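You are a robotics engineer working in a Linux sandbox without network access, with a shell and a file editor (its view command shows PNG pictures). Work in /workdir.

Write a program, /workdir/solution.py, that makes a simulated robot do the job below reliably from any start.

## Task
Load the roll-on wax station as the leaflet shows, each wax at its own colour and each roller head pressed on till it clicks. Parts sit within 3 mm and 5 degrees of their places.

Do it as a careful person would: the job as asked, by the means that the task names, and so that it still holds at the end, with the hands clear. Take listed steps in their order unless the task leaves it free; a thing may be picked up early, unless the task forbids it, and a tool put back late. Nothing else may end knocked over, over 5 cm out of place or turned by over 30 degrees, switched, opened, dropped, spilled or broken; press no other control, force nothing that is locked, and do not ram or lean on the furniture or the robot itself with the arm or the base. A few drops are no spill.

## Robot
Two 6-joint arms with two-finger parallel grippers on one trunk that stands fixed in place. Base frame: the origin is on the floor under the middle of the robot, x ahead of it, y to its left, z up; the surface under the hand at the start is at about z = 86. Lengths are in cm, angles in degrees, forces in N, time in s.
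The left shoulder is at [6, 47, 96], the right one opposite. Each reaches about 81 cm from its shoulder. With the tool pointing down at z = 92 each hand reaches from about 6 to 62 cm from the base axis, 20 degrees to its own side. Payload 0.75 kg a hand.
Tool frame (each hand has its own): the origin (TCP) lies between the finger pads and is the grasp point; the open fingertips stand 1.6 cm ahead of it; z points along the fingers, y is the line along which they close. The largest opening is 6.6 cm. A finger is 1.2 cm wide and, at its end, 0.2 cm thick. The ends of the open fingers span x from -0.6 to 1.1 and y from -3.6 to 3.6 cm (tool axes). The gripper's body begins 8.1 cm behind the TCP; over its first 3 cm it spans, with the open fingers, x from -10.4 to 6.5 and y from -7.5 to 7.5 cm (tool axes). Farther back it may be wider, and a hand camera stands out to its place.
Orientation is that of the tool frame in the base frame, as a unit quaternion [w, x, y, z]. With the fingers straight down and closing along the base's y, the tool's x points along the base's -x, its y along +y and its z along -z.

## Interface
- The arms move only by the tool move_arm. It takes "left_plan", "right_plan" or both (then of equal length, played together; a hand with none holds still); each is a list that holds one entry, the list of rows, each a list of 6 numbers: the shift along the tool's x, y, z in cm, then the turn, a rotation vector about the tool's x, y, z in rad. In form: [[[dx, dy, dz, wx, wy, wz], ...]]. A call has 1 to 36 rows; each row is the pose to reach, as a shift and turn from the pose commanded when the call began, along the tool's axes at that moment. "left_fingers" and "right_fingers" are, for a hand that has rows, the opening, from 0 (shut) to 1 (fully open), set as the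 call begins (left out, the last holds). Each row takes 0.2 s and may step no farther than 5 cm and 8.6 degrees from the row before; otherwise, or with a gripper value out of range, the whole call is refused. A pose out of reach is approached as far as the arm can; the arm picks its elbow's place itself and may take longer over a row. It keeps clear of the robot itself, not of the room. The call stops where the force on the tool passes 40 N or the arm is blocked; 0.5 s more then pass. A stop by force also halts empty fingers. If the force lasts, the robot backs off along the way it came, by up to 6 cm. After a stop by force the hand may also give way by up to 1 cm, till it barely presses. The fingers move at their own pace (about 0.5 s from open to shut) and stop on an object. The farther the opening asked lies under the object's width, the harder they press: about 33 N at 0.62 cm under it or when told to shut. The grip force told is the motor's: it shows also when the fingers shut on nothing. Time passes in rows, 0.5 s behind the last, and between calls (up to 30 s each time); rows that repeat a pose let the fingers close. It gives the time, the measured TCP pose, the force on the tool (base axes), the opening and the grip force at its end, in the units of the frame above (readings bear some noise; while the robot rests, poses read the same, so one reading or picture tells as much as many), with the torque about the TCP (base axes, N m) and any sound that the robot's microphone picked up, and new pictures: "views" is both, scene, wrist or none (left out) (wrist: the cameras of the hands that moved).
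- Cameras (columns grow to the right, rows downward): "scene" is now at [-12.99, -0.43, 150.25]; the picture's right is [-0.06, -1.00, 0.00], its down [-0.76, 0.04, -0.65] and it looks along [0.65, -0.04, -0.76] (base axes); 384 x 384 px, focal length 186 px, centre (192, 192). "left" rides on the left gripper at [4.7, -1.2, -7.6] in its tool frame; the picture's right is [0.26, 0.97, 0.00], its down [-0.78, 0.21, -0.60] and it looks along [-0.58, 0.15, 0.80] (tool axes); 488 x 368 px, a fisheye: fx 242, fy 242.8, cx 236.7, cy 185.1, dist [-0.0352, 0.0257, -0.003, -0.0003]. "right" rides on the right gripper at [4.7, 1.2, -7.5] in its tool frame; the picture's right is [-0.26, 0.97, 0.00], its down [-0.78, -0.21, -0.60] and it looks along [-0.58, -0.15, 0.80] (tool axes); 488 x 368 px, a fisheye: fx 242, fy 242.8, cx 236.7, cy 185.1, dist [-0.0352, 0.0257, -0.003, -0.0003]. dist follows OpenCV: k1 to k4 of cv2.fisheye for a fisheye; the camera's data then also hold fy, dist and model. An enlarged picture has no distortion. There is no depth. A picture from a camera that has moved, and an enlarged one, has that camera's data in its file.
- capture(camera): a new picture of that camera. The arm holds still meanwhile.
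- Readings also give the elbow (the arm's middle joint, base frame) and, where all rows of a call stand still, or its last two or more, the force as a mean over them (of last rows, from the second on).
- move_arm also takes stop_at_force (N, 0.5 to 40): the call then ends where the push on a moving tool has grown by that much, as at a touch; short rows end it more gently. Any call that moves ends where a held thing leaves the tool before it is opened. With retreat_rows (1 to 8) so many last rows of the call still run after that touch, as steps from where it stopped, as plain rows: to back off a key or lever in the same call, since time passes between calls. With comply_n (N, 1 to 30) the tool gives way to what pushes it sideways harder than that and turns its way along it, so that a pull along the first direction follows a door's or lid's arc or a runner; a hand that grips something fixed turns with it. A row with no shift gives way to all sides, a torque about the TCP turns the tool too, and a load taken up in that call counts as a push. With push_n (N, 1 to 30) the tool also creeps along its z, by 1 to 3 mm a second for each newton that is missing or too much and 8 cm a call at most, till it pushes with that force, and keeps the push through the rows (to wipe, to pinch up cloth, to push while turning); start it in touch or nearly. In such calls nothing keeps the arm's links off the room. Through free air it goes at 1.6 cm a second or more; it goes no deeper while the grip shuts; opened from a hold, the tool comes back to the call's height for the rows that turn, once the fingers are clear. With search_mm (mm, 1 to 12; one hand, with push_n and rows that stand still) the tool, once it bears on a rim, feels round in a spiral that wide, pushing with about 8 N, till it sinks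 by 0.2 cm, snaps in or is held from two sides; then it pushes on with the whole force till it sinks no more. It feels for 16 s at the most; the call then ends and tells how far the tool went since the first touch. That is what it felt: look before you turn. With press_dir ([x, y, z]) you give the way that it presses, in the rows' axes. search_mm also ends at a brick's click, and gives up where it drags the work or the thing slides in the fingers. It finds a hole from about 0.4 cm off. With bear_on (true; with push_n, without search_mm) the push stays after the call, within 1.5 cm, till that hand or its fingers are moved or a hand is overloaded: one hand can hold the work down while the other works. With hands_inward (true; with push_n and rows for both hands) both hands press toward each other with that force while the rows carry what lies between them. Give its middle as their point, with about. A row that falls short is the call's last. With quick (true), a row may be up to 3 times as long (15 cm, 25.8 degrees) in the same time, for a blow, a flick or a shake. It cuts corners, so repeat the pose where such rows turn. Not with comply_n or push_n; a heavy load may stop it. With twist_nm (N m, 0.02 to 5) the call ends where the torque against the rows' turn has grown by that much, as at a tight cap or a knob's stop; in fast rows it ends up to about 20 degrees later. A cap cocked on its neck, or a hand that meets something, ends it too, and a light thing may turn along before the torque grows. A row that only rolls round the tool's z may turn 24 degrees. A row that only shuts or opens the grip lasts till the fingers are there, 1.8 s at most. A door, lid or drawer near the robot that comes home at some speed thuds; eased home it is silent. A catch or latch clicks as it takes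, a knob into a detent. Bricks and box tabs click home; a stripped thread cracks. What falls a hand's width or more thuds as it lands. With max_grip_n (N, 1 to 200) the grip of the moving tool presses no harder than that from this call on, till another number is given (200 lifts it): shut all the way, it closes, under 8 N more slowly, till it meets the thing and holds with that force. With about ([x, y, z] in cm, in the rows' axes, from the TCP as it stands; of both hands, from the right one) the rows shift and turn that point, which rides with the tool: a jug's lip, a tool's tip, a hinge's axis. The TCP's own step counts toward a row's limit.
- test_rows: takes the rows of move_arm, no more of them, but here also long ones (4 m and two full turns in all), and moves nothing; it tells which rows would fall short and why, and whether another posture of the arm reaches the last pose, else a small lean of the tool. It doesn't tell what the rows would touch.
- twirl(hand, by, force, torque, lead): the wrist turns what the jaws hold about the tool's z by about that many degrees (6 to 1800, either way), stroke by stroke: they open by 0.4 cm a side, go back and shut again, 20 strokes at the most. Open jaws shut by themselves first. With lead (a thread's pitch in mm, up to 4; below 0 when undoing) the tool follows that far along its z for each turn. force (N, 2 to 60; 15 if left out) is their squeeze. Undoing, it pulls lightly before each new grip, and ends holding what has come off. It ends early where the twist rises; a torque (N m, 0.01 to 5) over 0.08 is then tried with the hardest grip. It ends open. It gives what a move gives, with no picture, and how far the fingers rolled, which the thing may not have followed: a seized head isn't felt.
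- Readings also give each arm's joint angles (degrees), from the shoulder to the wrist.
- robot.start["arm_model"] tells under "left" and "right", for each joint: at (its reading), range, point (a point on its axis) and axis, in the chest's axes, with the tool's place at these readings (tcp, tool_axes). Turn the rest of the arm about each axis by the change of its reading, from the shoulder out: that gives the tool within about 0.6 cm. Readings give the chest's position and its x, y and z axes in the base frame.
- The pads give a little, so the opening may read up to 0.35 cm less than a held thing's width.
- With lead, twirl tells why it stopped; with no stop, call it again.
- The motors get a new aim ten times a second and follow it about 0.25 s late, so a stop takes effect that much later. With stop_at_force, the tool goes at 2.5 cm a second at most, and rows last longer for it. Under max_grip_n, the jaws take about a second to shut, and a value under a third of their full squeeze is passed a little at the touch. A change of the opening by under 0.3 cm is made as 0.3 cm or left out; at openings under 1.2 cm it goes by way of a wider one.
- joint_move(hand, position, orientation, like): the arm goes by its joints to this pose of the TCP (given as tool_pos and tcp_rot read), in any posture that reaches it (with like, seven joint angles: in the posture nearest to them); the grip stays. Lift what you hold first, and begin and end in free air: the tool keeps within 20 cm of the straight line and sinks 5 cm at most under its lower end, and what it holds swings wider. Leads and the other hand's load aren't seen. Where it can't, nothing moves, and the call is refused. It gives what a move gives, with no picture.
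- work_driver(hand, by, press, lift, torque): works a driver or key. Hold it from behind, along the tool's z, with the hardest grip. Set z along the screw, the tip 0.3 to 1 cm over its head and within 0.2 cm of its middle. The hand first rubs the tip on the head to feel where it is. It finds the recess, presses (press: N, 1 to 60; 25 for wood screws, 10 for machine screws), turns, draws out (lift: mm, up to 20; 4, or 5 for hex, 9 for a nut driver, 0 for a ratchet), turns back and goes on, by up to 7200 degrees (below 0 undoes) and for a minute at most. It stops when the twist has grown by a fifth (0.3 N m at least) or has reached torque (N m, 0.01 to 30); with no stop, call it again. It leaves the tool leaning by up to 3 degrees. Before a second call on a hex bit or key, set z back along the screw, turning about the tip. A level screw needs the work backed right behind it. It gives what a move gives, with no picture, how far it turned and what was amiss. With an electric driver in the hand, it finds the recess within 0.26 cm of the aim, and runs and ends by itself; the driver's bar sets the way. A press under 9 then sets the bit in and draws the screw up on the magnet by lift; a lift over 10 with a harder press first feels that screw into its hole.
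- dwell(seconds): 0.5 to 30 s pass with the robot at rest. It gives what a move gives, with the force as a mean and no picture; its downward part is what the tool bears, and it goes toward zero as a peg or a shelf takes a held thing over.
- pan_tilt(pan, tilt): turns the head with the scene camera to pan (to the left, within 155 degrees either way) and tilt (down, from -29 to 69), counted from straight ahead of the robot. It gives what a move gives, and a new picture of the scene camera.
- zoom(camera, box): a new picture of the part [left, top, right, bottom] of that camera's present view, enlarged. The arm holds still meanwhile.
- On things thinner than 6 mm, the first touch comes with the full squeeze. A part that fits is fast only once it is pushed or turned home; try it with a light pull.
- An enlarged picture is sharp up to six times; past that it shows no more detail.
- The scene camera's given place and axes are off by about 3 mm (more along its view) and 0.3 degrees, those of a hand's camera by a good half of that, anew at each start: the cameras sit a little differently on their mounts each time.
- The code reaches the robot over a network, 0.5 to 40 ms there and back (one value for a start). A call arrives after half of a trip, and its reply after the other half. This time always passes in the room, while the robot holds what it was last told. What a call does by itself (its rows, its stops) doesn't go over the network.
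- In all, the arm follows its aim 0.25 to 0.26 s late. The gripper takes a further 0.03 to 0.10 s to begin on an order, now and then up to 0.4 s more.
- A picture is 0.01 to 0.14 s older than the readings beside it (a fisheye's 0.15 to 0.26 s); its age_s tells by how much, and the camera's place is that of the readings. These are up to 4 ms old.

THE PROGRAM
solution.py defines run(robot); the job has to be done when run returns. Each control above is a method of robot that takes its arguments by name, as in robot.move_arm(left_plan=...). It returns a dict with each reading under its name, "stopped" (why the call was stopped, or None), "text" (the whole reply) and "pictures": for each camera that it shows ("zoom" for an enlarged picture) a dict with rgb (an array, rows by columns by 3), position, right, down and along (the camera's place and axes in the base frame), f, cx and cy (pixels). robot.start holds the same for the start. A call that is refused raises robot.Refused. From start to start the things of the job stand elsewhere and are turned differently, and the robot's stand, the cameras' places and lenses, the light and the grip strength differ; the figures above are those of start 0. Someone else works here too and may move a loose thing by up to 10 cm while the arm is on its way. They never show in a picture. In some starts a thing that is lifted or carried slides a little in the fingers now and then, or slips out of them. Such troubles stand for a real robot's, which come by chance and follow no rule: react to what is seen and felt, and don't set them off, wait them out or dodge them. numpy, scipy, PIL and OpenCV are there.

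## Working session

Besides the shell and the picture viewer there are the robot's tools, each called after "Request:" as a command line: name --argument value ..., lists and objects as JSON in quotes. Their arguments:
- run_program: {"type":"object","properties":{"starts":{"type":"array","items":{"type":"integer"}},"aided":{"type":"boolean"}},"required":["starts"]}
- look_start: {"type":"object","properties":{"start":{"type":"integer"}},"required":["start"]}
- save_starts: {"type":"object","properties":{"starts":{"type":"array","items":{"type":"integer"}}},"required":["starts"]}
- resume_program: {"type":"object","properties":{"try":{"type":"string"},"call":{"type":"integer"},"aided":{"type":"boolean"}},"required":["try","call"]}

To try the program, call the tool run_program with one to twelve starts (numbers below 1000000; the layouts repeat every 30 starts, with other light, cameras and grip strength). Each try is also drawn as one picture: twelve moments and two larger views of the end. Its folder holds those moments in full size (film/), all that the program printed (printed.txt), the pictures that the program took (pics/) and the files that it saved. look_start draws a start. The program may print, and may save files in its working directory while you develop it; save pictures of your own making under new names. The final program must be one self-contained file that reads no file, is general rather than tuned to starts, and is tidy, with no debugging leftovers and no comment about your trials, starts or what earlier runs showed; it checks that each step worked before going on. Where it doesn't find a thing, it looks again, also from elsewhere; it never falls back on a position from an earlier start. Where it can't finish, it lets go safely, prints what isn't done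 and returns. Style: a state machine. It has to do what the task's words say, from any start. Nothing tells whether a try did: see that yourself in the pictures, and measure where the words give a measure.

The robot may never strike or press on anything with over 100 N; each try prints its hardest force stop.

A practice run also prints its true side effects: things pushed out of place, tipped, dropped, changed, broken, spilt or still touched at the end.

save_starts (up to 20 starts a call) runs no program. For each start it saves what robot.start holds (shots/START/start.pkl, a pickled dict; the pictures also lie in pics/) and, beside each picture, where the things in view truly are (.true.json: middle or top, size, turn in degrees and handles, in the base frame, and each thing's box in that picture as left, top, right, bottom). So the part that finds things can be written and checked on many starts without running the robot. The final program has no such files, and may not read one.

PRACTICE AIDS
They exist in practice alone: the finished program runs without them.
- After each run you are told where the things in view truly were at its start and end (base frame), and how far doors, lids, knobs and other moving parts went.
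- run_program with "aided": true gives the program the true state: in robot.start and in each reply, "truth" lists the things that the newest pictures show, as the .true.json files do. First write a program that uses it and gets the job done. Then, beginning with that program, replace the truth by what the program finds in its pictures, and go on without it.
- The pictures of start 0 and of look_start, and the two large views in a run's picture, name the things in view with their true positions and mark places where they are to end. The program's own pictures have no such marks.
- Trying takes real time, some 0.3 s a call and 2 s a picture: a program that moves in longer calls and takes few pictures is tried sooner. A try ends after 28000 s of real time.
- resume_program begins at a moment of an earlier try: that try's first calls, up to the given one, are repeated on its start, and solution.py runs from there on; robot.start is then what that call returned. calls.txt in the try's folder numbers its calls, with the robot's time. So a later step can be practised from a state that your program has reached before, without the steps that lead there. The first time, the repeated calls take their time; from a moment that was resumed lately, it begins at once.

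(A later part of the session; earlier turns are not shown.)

```bash
cd /workdir; cat dev/c_vision.py dev/d_kin.py
```

```text
# ---------------------------------------------------------------- fitting models to pictures

HUES = {"honey": (46, 15, 0.17), "rose": (340, 28, 0.05), "azulene": (206, 22, 0.15)}   # hue, range, least saturation
TINTS = {"honey label": (0.5, 0.5, -1), "rose label": (0.7, -1, 0.3), "azulene label": (-1, 0, 1)}
BRIGHTER_BY = {"white": 30, "clear": 20, "hole": -30, "dark": -50, "any": 30, "faint": 20}
PALE = ("white", "clear", "any", "faint")               # edges that may be lost in glare


class Frame:
    """A pose, relative to a parent frame, with the shape that sits there."""

    def __init__(self, T, shape=(), parent=None, name=""):
        self.T, self.shape, self.parent, self.name = T, shape, parent, name

    @property
    def world(self):
        return self.T if self.parent is None else self.parent.world @ self.T

    def rides_on(self, other):
        return self is other or (self.parent is not None and self.parent.rides_on(other))

    def attach(self, parent):
        world = self.world
        self.parent, self.T = parent, world if parent is None else inv(parent.world) @ world

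    def hides(self, eye, points):
        back = inv(self.world)
        eye, points = apply(back, eye), apply(back, points)
        hidden = np.zeros(len(points), bool)
        for solid in self.shape:
            hidden |= solid.hides(eye, points)
        return hidden


class View:
    """A picture, the frames of its camera and of the robot's parts in the way, and the cue maps drawn from it."""

    def __init__(self, picture, camera, in_the_way=()):
        self.camera, self.in_the_way = camera, in_the_way
        self.rgb = cv2.GaussianBlur(picture["rgb"].astype(np.float32), (0, 0), 0.8)
        self.size = np.array(self.rgb.shape[1::-1])
        self.f = np.array([picture["f"], picture.get("fy", picture["f"])])
        self.middle = np.array([picture["cx"], picture["cy"]]) - 0.5
        self.dist = picture.get("dist")
        self.maps = {}

    def frozen(self):
        """The view, kept as it is when the arms move on."""
        self.in_the_way = [Frame(frame.world, frame.shape) for frame in self.in_the_way]
        if self.camera.parent:
            self.camera = Frame(self.camera.world)
        return self

    def project(self, points):
        """Pixels of points that are given in the camera's frame."""
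        if self.dist is None:
            return points[..., :2] / np.maximum(points[..., 2:], 0.5) * self.f + self.middle
        radius = np.maximum(np.linalg.norm(points[..., :2], axis=-1, keepdims=True), 1e-9)
        angle = np.minimum(np.arctan2(radius, points[..., 2:]), 1.6)
        bent = angle * (1 + sum(k * angle ** (2 * n + 2) for n, k in enumerate(self.dist)))
        return points[..., :2] / radius * bent * self.f + self.middle

    def pixels(self, points):
        return self.project(apply(inv(self.camera.world), points))

    def inside(self, pixels, border=3):
        ok = ((pixels > border) & (pixels < self.size - 1 - border)).all(-1)
        if self.dist is not None:
            ok &= np.linalg.norm(pixels - self.middle, axis=-1) < 225
        return ok

    def saturation(self, points):
        """The median saturation at the points, or None if the robot or the picture's border hides most of them."""
        seen = self.inside(self.pixels(points))
        for frame in self.in_the_way:
            seen &= ~frame.hides(self.camera.world[:3, 3], points)
        if seen.mean() < 0.6:
            return None
        colours = look_up(self.rgb, self.pixels(points[seen]))
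        return np.median(np.ptp(colours, axis=1) / (colours.max(1) + 1))

    def unexplained(self, bodies):
        """A map that is 0 on the bodies, apart from broad ones that others may stand on."""
        mask = np.ones(self.rgb.shape[:2], np.float32)
        for body in bodies:
            for solid in body.shape:
                rings = [np.c_[solid.ring + 0.3 * solid.normals, np.full(len(solid.ring), z)] for z in solid.zs]
                pixels = self.pixels(apply(body.world @ solid.at, np.concatenate(rings)))
                if solid.half.max() < 10 and self.inside(pixels).any():
                    cv2.fillConvexPoly(mask, cv2.convexHull(pixels.round().astype(np.int32)), 0.0)
        return mask

    def cue(self, name, blur=0):
        """A map that is higher, by about 1, on the inner side of edges of that kind."""
        if (name, blur) not in self.maps:
            self.maps[name, blur] = cv2.GaussianBlur(self.cue(name), (0, 0), blur) if blur else self.draw_cue(name)
        return self.maps[name, blur]

    def draw_cue(self, name):
        if name in HUES:
            hue, saturation, value = np.moveaxis(cv2.cvtColor(self.rgb / 255, cv2.COLOR_RGB2HSV), 2, 0)
            middle, width, least = HUES[name]
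            off = np.abs((hue - middle + 180) % 360 - 180)
            vivid = np.sqrt(ramp(saturation * ramp(value, 0.1, 0.35), least, least + 0.3))
            cue = (1 - ramp(off, width, width + 8)) * vivid
        elif name in TINTS:
            cue = self.rgb @ TINTS[name] / 15
        elif name == "black":
            cue = self.rgb.max(2) / -50
        else:
            cue = self.rgb.min(2) / BRIGHTER_BY[name]
        return cue.astype(np.float32)


def look_up(image, pixels):
    flat = pixels.reshape(-1, pixels.shape[-2], 2).astype(np.float32)
    values = cv2.remap(image, flat, None, cv2.INTER_LINEAR, borderMode=cv2.BORDER_REPLICATE)
    return values.reshape(pixels.shape[:-1] + image.shape[2:])


class Edges:
    """The model edges of some bodies that one view should show; a sketch has a few of them, in the picture or not."""

    def __init__(self, view, bodies, blockers, sketch=False):
        self.view = view
        camera = view.camera.world
        eye = camera[:3, 3]
        rows = [(np.zeros((0, 3)),) * 3 + (np.zeros(0, str), np.zeros(0, int))]
        for k, body in enumerate(bodies):
            T = body.world
            for solid in body.shape:
                for p, t, o, cue in solid.edges(apply(inv(T), eye), T[2, :3]):
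                    rows.append((apply(T, p), t @ T[:3, :3].T, o @ T[:3, :3].T, np.full(len(p), cue), np.full(len(p), k)))
        points, tangents, outward, cues, owners = (np.concatenate(column) for column in zip(*rows))
        if sketch:
            seen = np.arange(len(points)) % (len(points) // (40 + 30 * len(bodies)) + 1) == 0
        else:
            seen = view.inside(view.pixels(points)) & ((points - eye) @ camera[:3, 2] > 1.0)
        for blocker in blockers if sketch else [*blockers, *view.in_the_way]:
            test = seen.copy()
            if len(blocker.shape) == 1 and blocker in bodies:
                test &= owners != bodies.index(blocker)
            seen[test] = ~blocker.hides(eye, points[test])
        pixels = view.pixels(points)
        along = unit(view.pixels(points + 0.02 * tangents) - pixels)
        normals = np.c_[-along[:, 1], along[:, 0]]
        normals *= np.sign(((view.pixels(points + 0.02 * outward) - pixels) * normals).sum(1))[:, None]
        self.bodies, self.points, self.cues, self.owners = bodies, points[seen], cues[seen], owners[seen]
        self.pixels, self.normals = pixels[seen], normals[seen]
        self.scale = view.f[0] / np.linalg.norm(self.points - eye, axis=1)

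    def __len__(self):
        return len(self.points)

    def jacobian(self, frames):
        """How the pixels move with a small shift and turn of each of the frames."""
        slopes = np.stack([(self.view.pixels(self.points + 0.01 * e) - self.pixels) / 0.01 for e in np.eye(3)], -1)
        blocks = []
        for frame in frames:
            sign = np.array([body.rides_on(frame) for body in self.bodies], float)[self.owners]
            sign -= self.view.camera.rides_on(frame)
            T = frame.world
            axes, arms = T[:3, :3].T, self.points - T[:3, 3]
            motion = np.concatenate([np.broadcast_to(axes, (len(self), 3, 3)), np.cross(axes, arms[:, None])], 1)
            blocks.append(sign[:, None, None] * slopes @ motion.transpose(0, 2, 1))
        return np.concatenate(blocks, 2)

    def contrast(self, pixels, reach):
        """How well edges at these pixels (..., n, 2) would fit, from what lies reach pixels to their sides."""
        score = np.zeros(pixels.shape[:-1], np.float32)
        for cue in set(self.cues):
            on = self.cues == cue
            image, step = self.view.cue(cue, round(reach / 2, 1)), reach * self.normals[on]
            fall = look_up(image, pixels[..., on, :] - step) - look_up(image, pixels[..., on, :] + step)
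            score[..., on] = 0.4 * np.minimum(np.abs(fall), 1) if cue in ("any", "faint") else np.clip(fall, -0.3, 1)
        return score * self.view.inside(pixels, 0)

    def in_glare(self):
        sides = look_up(self.view.rgb, np.array([self.pixels + k * self.normals for k in (-3, 3)]))
        return (sides.min((0, 2)) > 243) & np.isin(self.cues, PALE)

    def candidates(self, reach):
        """Offsets along the normals at which the picture has a fitting edge, and their worth."""
        offsets = np.arange(-reach - 3, reach + 4.0)
        lines = self.pixels[:, None] + offsets[:, None] * self.normals[:, None]
        aside = 1.2 * np.c_[-self.normals[:, 1], self.normals[:, 0]][:, None]
        colour = sum(look_up(self.view.rgb, lines + k * aside) for k in (-1, 0, 1)) / 3
        slope = np.linalg.norm(colour[:, 2:] - colour[:, :-2], axis=2) / 2
        before, peak, after = slope[:, 1:-3], slope[:, 2:-2], slope[:, 3:-1]
        worth = peak ** 2 / (peak ** 2 + 4.0 ** 2) * (peak > before) * (peak >= after) * self.view.inside(lines[:, 3:-3], 1)
        for cue in set(self.cues):
            on = self.cues == cue
            profile = look_up(self.view.cue(cue), lines[on])
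            fall = profile[:, :-6] - profile[:, 6:]
            worth[on] *= 0.5 if cue in ("any", "faint") else 0.03 + ramp(fall, 0.05, 0.6)
        exact = offsets[3:-3] + 0.5 * np.clip((after - before) / np.maximum(2 * peak - before - after, 1e-6), -1, 1)
        best = np.argsort(-worth, axis=1)[:, :4]
        return np.take_along_axis(exact, best, 1), np.take_along_axis(worth, best, 1)


def scan(views, masks, bodies, shifts, reach):
    """The mean contrast on the bodies' edges for each of the shifts, from what lies reach cm to their sides."""
    total, shown = 0.0, 0
    for view, mask in zip(views, masks):
        edges = Edges(view, bodies, bodies, sketch=True)
        pixels = view.pixels(edges.points + shifts[:, None])
        total += (edges.contrast(pixels, round(reach * edges.scale.mean() + 0.5)) * look_up(mask, pixels)).mean(1)
        shown += view.inside(pixels, 0).mean(1)
    return total / np.maximum(shown, 1)


def sweep(views, bodies, blockers, frame, sigma, reaches=(6, 3), count=1500):
    """Moves a frame to the pose nearby at which the edges meet most contrast. Returns the mean contrast."""
    random, score = np.random.default_rng(0), 0.0
    edges = [e for e in (Edges(view, bodies, blockers) for view in views) if len(e)]
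    if not edges:
        return score
    slopes = [e.jacobian([frame]).astype(np.float32) for e in edges]
    trials = np.vstack([np.zeros(6), random.normal(size=(count, 6)) * sigma])
    for reach in [reaches[0]] + list(reaches) + [reaches[-1]]:
        scores = sum(e.contrast(e.pixels + (J @ trials.T).transpose(2, 0, 1), reach).sum(1) for e, J in zip(edges, slopes))
        scores = scores / sum(map(len, edges))
        order = np.argsort(-scores + 0.002 * ((trials / sigma) ** 2).sum(1))[:count // 30]
        best, score = trials[order], scores[order[0]]
        noise = random.multivariate_normal(np.zeros(6), 0.3 * np.cov(best.T) + np.diag(0.03 * sigma) ** 2, count // 2)
        trials = np.vstack([best, best[(len(best) * random.random(len(noise)) ** 2).astype(int)] + noise])
    frame.T = frame.T @ from_vector(best[0])
    return score


def refine(views, bodies, blockers, priors, reaches=(8, 5, 3)):
    """Fits frames to the edges in the views. priors maps each frame to its expected pose and spread.

    Returns, for each body and view, how many of its edge points were found and how many should show.
    """
    frames = list(priors)
    stiffness = np.concatenate([priors[f][1] for f in frames]) ** -2.0
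    for reach in reaches:
        edges = [e for e in (Edges(view, bodies, blockers) for view in views) if len(e)]
        if not edges:
            return {body: np.zeros((len(views), 2)) for body in bodies}
        J = np.concatenate([np.einsum("ni,nij->nj", e.normals, e.jacobian(frames)) for e in edges])
        offsets, worth = (np.concatenate(column) for column in zip(*[e.candidates(reach + 2) for e in edges]))
        noise = np.concatenate([np.hypot(0.45, 0.025 * e.scale) for e in edges])
        away = np.concatenate([to_vector(inv(priors[f][0]) @ f.T) for f in frames])
        step = np.zeros(len(away))
        for width in reach * np.array([0.6, 0.5, 0.4, 0.3, 0.25, 0.2, 0.2]):
            miss = offsets - (J @ step)[:, None]
            share = worth * np.exp(-0.5 * (miss / np.hypot(width, noise)[:, None]) ** 2)
            share /= share.sum(1, keepdims=True) + 0.15
            weight = share.sum(1) / noise ** 2 / 4
            normal = (J.T * weight) @ J + np.diag(stiffness)
            step += np.linalg.solve(normal, J.T @ ((share * miss).sum(1) / noise ** 2 / 4) - stiffness * (away + step))
        for k, frame in enumerate(frames):
            frame.T = frame.T @ from_vector(step[6 * k:6 * k + 6])
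    found = (worth * (np.abs(miss) < 2.2 * noise[:, None])).max(1) > 0.2
    due = found | ~np.concatenate([e.in_glare() for e in edges])
    counts = np.zeros((len(bodies), len(views), 2))
    owners, sources = np.concatenate([(e.owners, np.full(len(e), views.index(e.view))) for e in edges], 1)
    np.add.at(counts, (owners, sources), np.c_[found, due])
    return dict(zip(bodies, counts))


# ---------------------------------------------------------------- the arm's linkage
# Joint angles: swivel, upper arm from upright, elbow, forearm roll, wrist pitch, tool roll.

UPPER_ARM, FOREARM, WRIST_TO_TCP, UPPER_ARM_BEND = 30.59, 30.0, 19.98, 11.31
LONGEST_SPAN = 58.3
JOINT_LOW = np.array([-110, -70, 20, -110, 18, -168.0])
JOINT_HIGH = np.array([110, 65, 165, 110, 121, 168.0])


def turn(axis, degrees):
    """Turns about y or z, for any array of angles."""
    c, s = np.cos(np.radians(degrees)), np.sin(np.radians(degrees))
    i, j = (2, 0) if axis == "y" else (0, 1)
    R = np.tile(np.eye(3), np.shape(c) + (1, 1))
    R[..., i, i], R[..., i, j], R[..., j, i], R[..., j, j] = c, -s, s, c
    return R


def linkage(shoulder, q):
    """The tool's pose for joint angles (..., 6), and the axis and a point of each joint."""
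    q = np.moveaxis(q, -1, 0)
    swivel = turn("z", q[0])
    elbow = shoulder + UPPER_ARM * (swivel @ turn("y", q[1] + UPPER_ARM_BEND))[..., 2]
    forearm = swivel @ turn("y", q[1] + q[2]) @ turn("z", q[3])
    wrist = elbow + FOREARM * forearm[..., 2]
    T = np.tile(np.eye(4), q.shape[1:] + (1, 1))
    T[..., :3, :3] = forearm @ turn("y", q[4]) @ turn("z", q[5])
    T[..., :3, 3] = wrist + WRIST_TO_TCP * T[..., :3, 2]
    axes = [swivel[..., 2], swivel[..., 1], swivel[..., 1], forearm[..., 2], forearm[..., 1], T[..., :3, 2]]
    return T, axes, [shoulder, shoulder, elbow, wrist, wrist, wrist]


def wrist_offset(shoulder, T):
    return T[..., :3, 3] - WRIST_TO_TCP * T[..., :3, 2] - shoulder


def joints_for(shoulder, T):
    """Joint angles for tool poses (..., 4, 4), with the elbow up and the wrist bent down."""
    def angle(cosine):
        return np.degrees(np.arccos(np.clip(cosine, -1, 1)))

    def bearing(y, x):
        return np.degrees(np.arctan2(y, x))
    reach = wrist_offset(shoulder, T)
    span = np.linalg.norm(reach, axis=-1)
    rise = angle((span ** 2 + UPPER_ARM ** 2 - FOREARM ** 2) / (2 * UPPER_ARM * span))
    q0 = bearing(reach[..., 1], reach[..., 0])
    q1 = angle(reach[..., 2] / span) - rise - UPPER_ARM_BEND
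    q2 = angle((span ** 2 - UPPER_ARM ** 2 - FOREARM ** 2) / (2 * UPPER_ARM * FOREARM)) + UPPER_ARM_BEND
    W = np.swapaxes(turn("z", q0) @ turn("y", q1 + q2), -1, -2) @ T[..., :3, :3]
    return np.stack([q0, q1, q2, bearing(W[..., 1, 2], W[..., 0, 2]), angle(W[..., 2, 2]),
                     bearing(W[..., 2, 1], -W[..., 2, 0])], -1)


def strain(shoulder, T):
    """How awkward tool poses are for the arm; infinite out of its reach."""
    q = joints_for(shoulder, T)
    span = np.linalg.norm(wrist_offset(shoulder, T), axis=-1)
    slack = np.minimum(q - JOINT_LOW, JOINT_HIGH - q).min(-1)
    cost = 2 * ramp(span, 50, LONGEST_SPAN) ** 2 + 2 * ramp(-slack, -20, 0) ** 2 + 0.3 * (q[..., 5] / 150) ** 2
    return np.where((span < LONGEST_SPAN) & (slack > 0), cost, np.inf)
```

```bash
cd /workdir; cat dev/e_arm.py
```

```text
# ---------------------------------------------------------------- the arm

FULL_OPENING = 6.6
FRICTION = np.array([0.12, 0.6, 0.45, 0.2, 0.22, 0.12])     # how far each joint trails its aim
SAG = np.array([0.0, -0.3, -0.15, 0.0, 0.0, 0.0])           # its aim less its reading, apart from that


class Trouble(Exception):
    """A step didn't work out; the table has to be looked over again."""


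def camera_pose(picture):
    u, _, v = np.linalg.svd(np.c_[picture["right"], picture["down"], picture["along"]])
    return pose(u @ v, picture["position"])


def eased(steps):
    """Shares of a way that starts and ends gently and takes about that many full steps."""
    count = int(np.ceil(1.4 * steps + 0.5))
    return (1 - np.cos(np.pi * np.arange(1, count + 1) / count)) / 2


def line(A, B, step=2.5):
    """Poses along the straight way from A to B."""
    distance, angle = gap(A, B)
    return np.array([A @ from_vector(share * to_vector(inv(A) @ B)) for share in eased(max(distance / step, angle / 5))])


def swung(shoulder, A, B, shares=None):
    """Poses on the way from A to B with all joints turning evenly; without shares, one for each row."""
    qa, qb = joints_for(shoulder, np.array([A, B]))
    if shares is None:
        close = swung(shoulder, A, B, np.linspace(0, 1, 21))
        shares = eased(20 * max(max(distance / 2.5, angle / 5.5) for distance, angle in map(gap, close[:-1], close[1:])))
    return linkage(shoulder, qa + shares[:, None] * (qb - qa))[0]


def lifted(shoulder, T, cloud, heights):
    """A tool pose raised by each of the heights. To stay in reach, it leans about the lowest point of the cloud."""
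    pivot = np.r_[T[:2, 3], apply(T, cloud[0])[:, 2].min()]
    axis = unit(np.cross(UP, shoulder - pivot))
    leans = np.array([from_vector(np.r_[0, 0, 0, axis * angle]) for angle in np.radians(np.arange(0, 40, 0.5))])
    poses = np.array([shift(z=height) for height in heights])[:, None] @ shift(*pivot) @ leans @ shift(*-pivot) @ T
    too_far = np.linalg.norm(wrist_offset(shoulder, poses), axis=-1) > LONGEST_SPAN + 0.5
    too_bent = joints_for(shoulder, poses)[..., 4] > JOINT_HIGH[4] + 3
    return poses[np.arange(len(poses)), (too_far | too_bent).argmin(1)]


class Arm:
    """One arm. Its moves are given in true poses; it makes up for friction and for what the joints misread."""

    def __init__(self, robot, side):
        start = robot.start
        self.robot, self.side = robot, side
        self.shoulder = np.array(start["arm_model"][side]["point"][1]) + start["chest position"]
        self.ranges = np.delete(start["arm_model"][side]["range"], 2, 0).T + [[1], [-1]]
        self.sightings, self.friction = [], FRICTION.copy()
        self.load = self.taken_at = None
        self.tool = Frame(np.eye(4), name=side)
        self.fingers = [Frame(np.eye(4), parent=self.tool) for _ in range(2)]
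        self.links = [Frame(np.eye(4), [Hull(corners)]) for corners in LINK_CORNERS]
        self.hold = Frame(shift(*PAD), parent=self.tool)      # what is held rides on this, and may slide with it
        self.lens = start["pictures"][side]
        self.camera = Frame(inv(self.pose_in(start)) @ camera_pose(self.lens), parent=self.tool)
        self.tool.shape = [Hull(corners, 0.5) for corners in housing_corners(self.camera.T[1, 3])]
        self.note(start)
        self.aim = self.q + SAG

    def pose_in(self, reply):
        w, x, y, z = reply[self.side + "_tcp_rot"]
        return pose(Rotation.from_quat([x, y, z, w]).as_matrix(), reply[self.side + "_tool_pos"])

    def note(self, reply):
        self.reply = reply
        if self.load and any(sound in str(reply.get("heard")) for sound in ("snap", "click")):
            self.load.clicked = self.load.kind == "head"
        self.q = joints_for(self.shoulder, self.pose_in(reply))
        self.opening = reply[self.side + "_grip_width"]
        self.force = np.array(reply[self.side + "_contact_force"])
        self.tool.T, axes, joints = linkage(self.shoulder, self.q + self.misreading(self.q))
        for link, near, far in zip(self.links, joints[1:], joints[2:]):
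            link.T = pose(np.c_[np.cross(axes[1], unit(far - near)), axes[1], unit(far - near)], near)
        for finger, side in zip(self.fingers, (1, -1)):
            finger.shape = [Hull(finger_corners(side, self.opening), 0.12)]

    def misreading(self, q):
        """True less read joint angles near the posture q, from where the cameras found the tool."""
        if not self.sightings:
            return np.zeros(6)
        postures, errors = (np.array(column) for column in zip(*self.sightings[-60:]))

        def smooth(at):
            weights = 1 / (20.0 ** 2 + ((postures - at)[:, :5] ** 2).sum(1)) ** 2
            return weights @ errors / weights.sum()
        nearness = np.exp(-((postures[-1] - q)[:5] ** 2).sum() ** 2 / 25.0 ** 4)
        return smooth(q) + nearness * (errors[-1] - smooth(postures[-1]))

    def sighted(self, tally):
        """Takes the tool's frame, just fitted to pictures, as its true pose, unless the fit is poor."""
        error = joints_for(self.shoulder, self.tool.T) - self.q
        if sum(tally.values())[:, 0].sum() > 100 and np.abs(error).max() < 15:
            self.sightings.append((self.q, error))
        else:
            self.note(self.reply)

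    def in_steps(self, last, aim):
        """Aims that lead from the last one to this one in steps that a row can make."""
        distance, angle = gap(*linkage(self.shoulder, np.array([last, aim]))[0])
        return np.linspace(last, aim, int(max(distance / 4.5, angle / 8)) + 2)[1:]

    def send(self, aims, opening=None):
        """Plays aims for the joints as rows, and sees that the arm has got to the last of them."""
        options = {} if opening is None else {self.side + "_fingers": min(1.0, opening / FULL_OPENING)}
        aims = np.clip(aims, *self.ranges)
        aims = [aim for last, target in zip([self.aim, *aims], aims) for aim in self.in_steps(last, target)]
        for k in range(0, len(aims), 36):
            back = inv(linkage(self.shoulder, self.aim)[0])
            rows = [to_vector(back @ T).tolist() for T in linkage(self.shoulder, np.array(aims[k:k + 36]))[0]]
            self.note(self.robot.move_arm(**{self.side + "_plan": [rows]}, **options))
            self.aim = aims[k:k + 36][-1].copy()
            if self.reply["stopped"] or "out of reach" in self.reply["text"] or np.abs(self.aim - self.q).max() > 8:
                self.aim = self.q + SAG
                raise Trouble(f"the {self.side} arm stopped: {self.reply['stopped'] or 'short of its aim'}")

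    def follow(self, poses, opening=None, rest=0, free=True):
        """Moves the tool along poses. In free air, what it misses by tells where the aim really is."""
        aims, ways, last = [], np.zeros(6), self.q
        for true in joints_for(self.shoulder, np.array(poses)):
            q = true - self.misreading(true - self.misreading(true))
            moving = np.abs(q - last) > 0.05
            ways, last = np.where(moving, np.sign(q - last), ways), np.where(moving, q, last)
            aims.append(q + SAG + ways * self.friction)
        self.send(aims + aims[-1:] * rest, opening)
        if free:
            miss = (self.q - q) * np.abs(ways)
            self.aim += 0.7 * miss
            self.friction = np.clip(self.friction - 0.08 * ways * miss, 0.4 * FRICTION, 1.8 * FRICTION)

    def go(self, T, step=2.5, **options):
        self.follow(line(self.tool.T, T, step), **options)

    def steer(self, T, step=0.2):
        """Aims a step below where the tool is, on the vertical through T. In contact, that builds up the push."""
        T = shift(z=self.tool.T[2, 3] - step - T[2, 3]) @ T
        miss = joints_for(self.shoulder, T) - joints_for(self.shoulder, self.tool.T)
        self.send([self.aim + miss * min(1.0, 1.5 / np.abs(miss).max())])

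    def touch_down(self, T, depth):
        """Goes down to T and on, by up to depth, till the load bears on something. Returns whether it does."""
        self.go(shift(z=0.3) @ T, 0.8, free=False)
        unloaded = min(self.force[2], 6.0)
        for _ in range(int(depth / 0.2) + 20):
            if self.force[2] > unloaded + 4.5 or self.tool.T[2, 3] < T[2, 3] - depth:
                break
            self.steer(T)
        return self.force[2] > unloaded + 4.5

    def tool_for(self, T):
        """The tool's pose that brings its load to T."""
        return T @ inv(self.load.world) @ self.tool.T

    def set_fingers(self, opening, rows=3):
        self.send([self.aim] * rows, opening)

    def take(self, part):
        """Counts a part as held; the closing fingers have centred and squared it."""
        relative = inv(self.tool.T) @ part.world
        across = relative[:3, np.abs(relative[1, :3]).argmax()]
        square = Rotation.align_vectors([[0, np.sign(across[1]), 0]], [across])[0].as_matrix()
        self.hold.T, self.taken_at = shift(*PAD), self.tool.T.copy()
        part.parent, part.T, self.load = self.hold, pose(square) @ shift(*-PAD) @ relative, part
        part.T[1, 3] = 0.0

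    def plumb_hold(self):
        """Turns the frame that the load rides on so that its z points down, which is the way that the load slides."""
        world, down = self.load.world, -self.tool.T[2, :3]
        self.hold.T = pose(rot("y", np.degrees(np.arctan2(down[0], down[2]))), PAD)
        self.load.T = inv(self.hold.world) @ world

    @property
    def lowest(self):
        return apply(self.tool.T, self.cloud()[0])[:, 2].min()

    def cloud(self, opening=0.0):
        """Points on the hand and its load, with the margins that they keep."""
        cloud = hand_cloud(self, max(self.opening, opening))
        return with_load(cloud, self.load, inv(self.tool.T) @ self.load.world) if self.load else cloud

    def travel(self, room, target, opening=None):
        """Goes toward the target, and stops above it where the room gets narrow."""
        poses = room.route(self, self.cloud(opening or 0.0), self.tool.T, target)
        if poses is None:
            raise Trouble(f"no free way for the {self.side} arm")
        self.follow(poses, opening, rest=1)

    def descend(self, target, step=1.2, **options):
        """Lines up above the target, then comes down to it."""
        height = max(0.0, self.tool.T[2, 3] - target[2, 3])
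        way = lifted(self.shoulder, target, self.cloud(), height * np.r_[1, 1 - eased(height / step)])
        self.follow([*line(self.tool.T, way[0], 1.0), *way[1:]], **options)

    def rise(self, height):
        self.follow(lifted(self.shoulder, self.tool.T, self.cloud(), height * eased(height / 1.5)), rest=1)

    def put_back(self, room):
        """Returns the load to where it was taken from, and lets go of it there."""
        lowest = apply(self.taken_at @ inv(self.tool.T), self.load.corners)[:, 2].min()
        above = shift(z=1.0 + max(0.0, TRAY_FLOOR - lowest)) @ self.taken_at
        self.travel(room, above)
        self.descend(above)
        self.touch_down(shift(z=-0.5) @ above, 1.5)
        self.set_fingers(self.opening + 1.0, 4)
        self.load.attach(None)
        self.load = None
        self.rise(4.0)
```

```bash
cd /workdir; cat dev/f_plan.py
```

```text
# ---------------------------------------------------------------- things, and the room between them

CLUTTER = ((1.5, 3.2), (6.0, 6.0), (12.0, 25.0))        # how far behind the work other things begin, and how tall
HALF_TURN = pose(rot("z", 180))
STANCES = {"upright": np.eye(3), "flat": rot("x", 90), "on edge": rot("y", 90), "upside down": rot("x", 180)}


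class Thing(Frame):
    """The dock, the tray or a part. A part that is seated rides on what carries it."""

    def __init__(self, kind, colour=""):
        super().__init__(np.eye(4), SHAPES[kind](colour), name=f"{colour} {kind}".strip())
        self.kind, self.colour, self.size = kind, colour, np.array(SIZES[kind])
        self.bulk = np.array(box(*[(-s / 2, s / 2) for s in self.size[:2]], (0, self.size[2])))
        self.located = self.clicked = False
        self.stance_felt = False    # whether touch has told which side is up
        self.false_alarms = 0       # how often it has seemed out of place in vain
        self.last_seen = None       # where its middle was when it went missing
        self.home = None            # of a seated part: its proper pose on what carries it

    @property
    def corners(self):
        return apply(self.world, self.bulk)

    @property
    def middle(self):
        return self.corners.mean(0)

    @property
    def upright(self):
        return self.world[2, 2] > 0.9

    @property
    def raised(self):
        return self.corners[:, 2].min() > TRAY_FLOOR + 0.5

    @property
    def strictness(self):
        return 0.65 ** self.false_alarms

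    def resting(self, R):
        """Its pose when turned by R, with its middle over the origin and its lowest point at height 0."""
        corners = self.bulk @ R.T
        return pose(R, -np.r_[corners[:, :2].mean(0), corners[:, 2].min()])

    def settled(self, floor):
        """Its pose with the side that is nearest to level resting on the floor."""
        R = self.world[:3, :3]
        axis = R[:, np.abs(R[2]).argmax()]
        level = Rotation.align_vectors([UP], [axis * np.sign(axis[2])])[0].as_matrix()
        return shift(*self.middle[:2], floor) @ self.resting(level @ R)

    def turn_over(self, angle):
        """Corrects the pose by a turn about its long axis."""
        middle = shift(z=self.size[2] / 2)
        self.T, self.stance_felt = self.T @ middle @ pose(rot("x", angle)) @ inv(middle), True

    def own(self, sigma):
        """A spread that is given along the room's axes, along its own."""
        return (sigma.reshape(2, 3) @ np.abs(self.world[:3, :3])).ravel()


def fill(corners, step):
    """Points over the faces of a cell with eight corners."""
    cell = np.reshape(corners, (2, 2, 2, 3))
    shares = [np.linspace(0, 1, int(np.linalg.norm(np.diff(cell, axis=k), axis=-1).max() / step) + 2) for k in range(3)]
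    grid = np.stack(np.meshgrid(*shares), -1).reshape(-1, 3)
    grid = grid[((grid == 0) | (grid == 1)).any(1)]
    return np.einsum("ni,nj,nk,ijkc->nc", *[np.c_[1 - u, u] for u in grid.T], cell)


def hand_cloud(arm, opening):
    """Points on a hand, and for each the index of the margin that it keeps."""
    fingers = np.concatenate([fill(finger_corners(s, opening)[k:k + 8], step)
                              for s in (1, -1) for k, step in ((0, 0.9), (4, 1.8), (8, 1.8))])
    body = np.concatenate([fill(corners, 2.0) for corners in housing_corners(arm.camera.T[1, 3])])
    return np.r_[fingers, body], np.r_[np.where(fingers[:, 2] > -1.5, 0, 1), np.full(len(body), 2)]


def with_load(cloud, part, place_in_hand):
    points = apply(place_in_hand, fill(part.bulk, 1.0))
    return np.r_[cloud[0], points], np.r_[cloud[1], np.ones(len(points), int)]


class Room:
    """Height maps of all that stands on the table, widened and raised by growing margins. The last is for travel."""

    MARGINS = ((0.2, 0.1), (0.55, 0.25), (1.0, 0.8), (1.9, 1.6), (2.4, 3.0))
    CELL, CORNER, CELLS = 0.125, np.array([-10.0, -80.0]), np.array([760, 1360])

    def __init__(self, dock, tray, parts):
        blocks = [thing.corners for thing in [dock] + parts]
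        front, back = tray.corners[:, 0].min(), max(tray.corners[:, 0].max(), dock.corners[:, 0].max())
        blocks += [box((back + behind, 85), (-80, 90), [TABLE + height]) for behind, height in CLUTTER]
        blocks.append(box((front - 1, 85), (dock.corners[:, 1].max() + 4, 90), [TABLE + 27]))  # the leaflet
        self.maps = np.empty((len(self.MARGINS), *self.CELLS), np.float32)
        for heights, (wider, higher) in zip(self.maps, self.MARGINS):
            heights[:] = TABLE + higher
            self.draw(heights, tray.corners, wider, higher)
            inner = tray.size[:2] / 2 - 0.6 - wider
            self.draw(heights, apply(tray.settled(TRAY_FLOOR), box(*np.outer(inner, (-1, 1)), [0])), 0, higher)
            for corners in sorted(map(np.array, blocks), key=lambda c: c[:, 2].max()):
                self.draw(heights, corners, wider, higher)

    def draw(self, heights, corners, wider, higher):
        loop = cv2.convexHull(np.round((corners[:, :2] - self.CORNER) / self.CELL).astype(np.int32)[:, ::-1].copy())
        top = float(corners[:, 2].max() + higher)
        cv2.fillConvexPoly(heights, loop, top)
        cv2.polylines(heights, [loop], True, top, max(1, round(2 * wider / self.CELL)))

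    def height(self, points, margin):
        cells = np.clip(np.round((points[..., :2] - self.CORNER) / self.CELL).astype(int), 0, self.CELLS - 1)
        return self.maps[margin, cells[..., 0], cells[..., 1]]

    def free(self, arm, cloud, poses, more=0):
        """Whether a cloud and the forearm behind it are clear of everything, at each of the tool poses."""
        points, margins = cloud[0], np.minimum(cloud[1] + more, len(self.MARGINS) - 1)
        elbow, wrist = linkage(arm.shoulder, joints_for(arm.shoulder, poses))[2][2:4]
        forearm = np.linspace(elbow, wrist, 12) - 4.5 * UP
        free = (forearm[..., 2] > self.height(forearm, 3)).all(0)
        for k in range(0, len(poses), 500):
            at = points @ np.swapaxes(poses[k:k + 500, :3, :3], 1, 2) + poses[k:k + 500, None, :3, 3]
            free[k:k + 500] &= (at[..., 2] > self.height(at, margins)).all(1)
        return free

    def route(self, arm, cloud, start, target):
        """Tool poses up, across and down toward the target, no higher than is needed. None if there is no way."""
        heights, wide = np.arange(0, 30, 0.5), len(self.MARGINS)
        legs = [lifted(arm.shoulder, T, cloud, heights) for T in (start, target)]
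        tops = []
        for leg, T in zip(legs, (start, target)):
            upright = np.abs(leg[:, :3, :3] - T[:3, :3]).max((1, 2)) < 0.02
            within_reach = np.linalg.norm(wrist_offset(arm.shoulder, leg), axis=-1) < LONGEST_SPAN + 0.6
            tops.append(np.argmin(np.r_[within_reach & (upright | self.free(arm, cloud, leg)), False]) - 1)
        if min(tops) < 0:
            return None
        lows = [apply(T, cloud[0])[:, 2].min() for T in (start, target)]
        for level in np.arange(min(lows), TABLE + 34, 1.0):
            up, down = (min(top, np.searchsorted(heights, level - low)) for top, low in zip(tops, lows))
            if self.free(arm, cloud, swung(arm.shoulder, legs[0][up], legs[1][down], np.linspace(0, 1, 50)), wide).all():
                break
        else:
            return None
        stop = heights[self.free(arm, cloud, legs[1][:down + 1], wide).argmax()]
        rise, fall = heights[up], heights[down] - stop
        return [*lifted(arm.shoulder, start, cloud, rise * eased(rise / 1.8)),
                *swung(arm.shoulder, legs[0][up], legs[1][down]),
                *lifted(arm.shoulder, target, cloud, stop + fall * (1 - eased(fall / 1.8)))]


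# ---------------------------------------------------------------- choosing grips and moves

GRIP_HEIGHTS = {"heater": (7.9, 8.7), "refill": (9.4, 9.8), "head": (0.95,), "cover": (1.3, 1.8)}
STOP_COST = 4.0                                 # of setting a part down on the way

# take and put are tool poses in the part's frame; they differ where a small part may settle by itself.
Grip = namedtuple("Grip", "take put width opening cost fitting")
Move = namedtuple("Move", "cost arm part grip goal final")


def grips_for(part):
    """All grips on a part. Those across its thin side near its top, with the camera low, are fit for assembling."""
    grips = []
    heights = GRIP_HEIGHTS[part.kind]
    for axis, aside, base in ((1, 1.4, 0.0), (0, 0.35, 25.0 if part.kind == "heater" else 1.0)):
        ways = [(0, heights[0], 1.4, 0), (0, heights[-1], 0.9, 2), (aside, heights[-1], 0.9, 4), (-aside, heights[-1], 0.9, 4)]
        ways = list(product(ways, range(-140, 141, 10)))
        if part.size[2] > 5 and not part.upright:       # a long part that lies can also be taken by its middle or foot
            ways += product([(0, 5.5, 1.2, 4), (0, 2.0, 1.2, 6)], (*range(-120, -50, 10), *range(60, 130, 10)))
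        for ((offset, height, spare, cost), angle), roll in product(ways, (0, 180)):
            settles = part.size[2] < 5 and axis == 0 and abs(angle) % 90 in (40, 50, 60)
            take, put = (pose(turn("z", 90 * (1 - axis)) @ turn("y", 180 - a) @ turn("z", roll),
                              (*np.roll([offset, 0], 1 - axis), height)) @ shift(*-PAD)
                         for a in (angle, angle - 15 * settles * np.sign(angle)))
            fitting = axis == 1 and offset == 0 and height in heights and 0.1 < -take[2, 0] < 0.7 and take[2, 2] < 0
            width = part.size[axis]
            grips.append(Grip(take, put, width, min(FULL_OPENING, width + spare), base + cost, fitting))
    return grips


def present_grip(arm):
    tool = inv(arm.load.world) @ arm.tool.T
    return Grip(tool, tool, arm.opening, min(FULL_OPENING, arm.opening + 1.2), 0.0, False)


class Planner:
    """Finds the next move of a part: to its seat, or to a stop on the way where a hand takes it anew."""

    def __init__(self, scene, part):
        self.scene, self.part, self.room = scene, part, scene.room(without=part)
        holders = [arm for arm in scene.arms if arm.load is part]
        self.arms = holders or scene.arms
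        self.grips = [present_grip(*holders)] if holders else grips_for(part)
        self.take, self.put, widths, self.openings, self.grip_costs, self.fitting = map(np.array, zip(*self.grips))
        self.shut_tips = np.array([finger_corners(1, width)[:4] + finger_corners(-1, width)[:4] for width in widths])
        self.clouds = {(arm, opening): hand_cloud(arm, opening) for arm in self.arms for opening in set(self.openings)}
        self.start = np.zeros((1, 1)) if holders else self.costs(part.world[None], self.take, True)[0] + self.grip_costs
        for arm, failed in [] if holders else scene.failed_grips:
            near = [distance < 2 and angle < 25 for distance, angle in (gap(failed, T) for T in part.world @ self.take)]
            self.start[self.arms.index(arm), near] += 3.0

    def costs(self, places, grips, wanted, rise=4.0):
        """The cost of each wanted grip by (place, arm, grip); infinite where it can't be had."""
        costs = np.full((len(places), len(self.arms), len(grips)), np.inf, np.float32)
        slopes = np.einsum("pi,gij->pgj", places[:, 2, :3], grips[:, :3, :3])
        steep = (slopes[..., 2] < -0.6) & (np.abs(slopes[..., 1]) < 0.45)
        for k, arm in enumerate(self.arms):
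            p, g = np.nonzero(steep & np.broadcast_to(wanted, costs.shape[1:])[k])
            poses = places[p] @ grips[g]
            cost = np.maximum(strain(arm.shoulder, poses), strain(arm.shoulder, shift(z=rise) @ poses))
            cost += ((np.degrees(np.arcsin(-slopes[p, g, 0])) - 18) / 35) ** 2
            tips = self.shut_tips[g] @ np.swapaxes(poses[:, :3, :3], 1, 2) + poses[:, None, :3, 3]
            cost[(tips[..., 2] < np.minimum(self.room.height(tips, 0), TRAY_RIM + 0.1)).any(1)] = np.inf     # would pinch it
            for opening, (more, penalty) in product(set(self.openings), ((0, np.inf), (1, 1.5))):
                on = np.isfinite(cost) & (self.openings[g] == opening)
                cost[on] += np.where(self.room.free(arm, self.clouds[arm, opening], poses[on], more), 0, penalty)
            costs[p, k, g] = cost
        return costs

    def spots(self):
        """Free places on the tray or the table, in the stances that lead to standing upright, and their costs."""
        part, tray = self.part, self.scene.tray.corners
        front = tray[:, 0].min()
        centres = np.array(list(product(np.arange(front + 2, tray[:, 0].max(), 1.8),
                                        np.arange(tray[:, 1].min() + 4, self.scene.dock.T[1, 3] + 8, 2.5), [0])))
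        away = 0.03 * np.linalg.norm(centres[:, :2] - part.middle[:2], axis=1)
        hidden = self.scene.hidden(centres + (TRAY_FLOOR + part.size[2] - 1) * UP, part)
        axis = "y" if abs(part.world[2, 0]) > 0.7 else "x"
        places, costs = [], []
        angles = [0] if part.upright else [0, 90, -90, 180] if part.kind == "cover" else [0, 90, -90]
        for angle, yaw in product(angles, range(0, 360, 30)):
            rest = part.resting(rot("z", yaw) @ rot(axis, angle))
            footprints = centres[:, None] + apply(rest, fill(part.bulk, 1.0))
            floors = self.room.height(footprints, 1) - Room.MARGINS[1][1]
            level = (floors.max(1) < TRAY_FLOOR + 0.1) & (np.ptp(floors, axis=1) < 0.1) & (footprints[..., 0].min(1) > front)
            cramped = sum(self.room.height(footprints, margin).max(1) > TABLE + 3 for margin in (2, 3))
            off_tray = (floors[:, 0] < TRAY_FLOOR - 0.1) * (8 if part.kind == "cover" else 2)
            places += [shift(*p) @ rest for p in (centres + floors[:, :1] * UP)[level]]
            costs += list((1.5 * cramped + off_tray + away + 2 * hidden)[level])
        return np.reshape(places, (-1, 4, 4)), np.array(costs)

    def first_move(self, places, costs, final):
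        """The cheapest move from where the part is that has a free way, given what each grip costs from a place on."""
        total = costs + self.start
        for index in np.argsort(total, axis=None)[:30]:
            place, k, g = np.unravel_index(index, total.shape)
            if np.isinf(total[place, k, g]):
                break
            arm, grip = self.arms[k], self.grips[g]
            cloud = with_load(self.clouds[arm, grip.opening], self.part, inv(grip.take))
            if self.room.route(arm, cloud, self.part.world @ grip.take, places[place] @ grip.put) is not None:
                return Move(total[place, k, g], arm, self.part, grip, places[place], final)
        return None

    def to_seat(self, seat, rise, stops=3):
        places = np.array([seat, seat @ HALF_TURN])
        costs = self.costs(places, self.put, self.fitting, rise)
        best = self.first_move(places, costs, True)
        spots = None
        for count in range(1, stops + 1):
            if best and best.cost < (STOP_COST + 3) * count:
                break
            spots, spot_costs = self.spots() if spots is None else (spots, spot_costs)
            onward = costs.min(0, initial=np.inf) + self.grip_costs
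            values = (self.costs(spots, self.take, np.isfinite(onward)) + onward).min((1, 2)) + spot_costs + STOP_COST
            places, values = spots[np.isfinite(values)], values[np.isfinite(values)]
            costs = self.costs(places, self.put, np.isfinite(self.start) | (self.grip_costs <= 1)) + values[:, None, None]
            move = self.first_move(places, costs, False)
            best = move if move and (not best or move.cost < best.cost) else best
        return best

    def aside(self, avoid):
        """A move to a place far from the point to avoid."""
        places, costs = self.spots()
        distance = np.linalg.norm(places[:, :2, 3] - avoid[:2], axis=1)
        costs = np.where(distance > 8, costs + 10 * ramp(-distance, -18, -8), np.inf)
        return self.first_move(places, self.costs(places, self.put, np.isfinite(self.start)) + costs[:, None, None], False)
```

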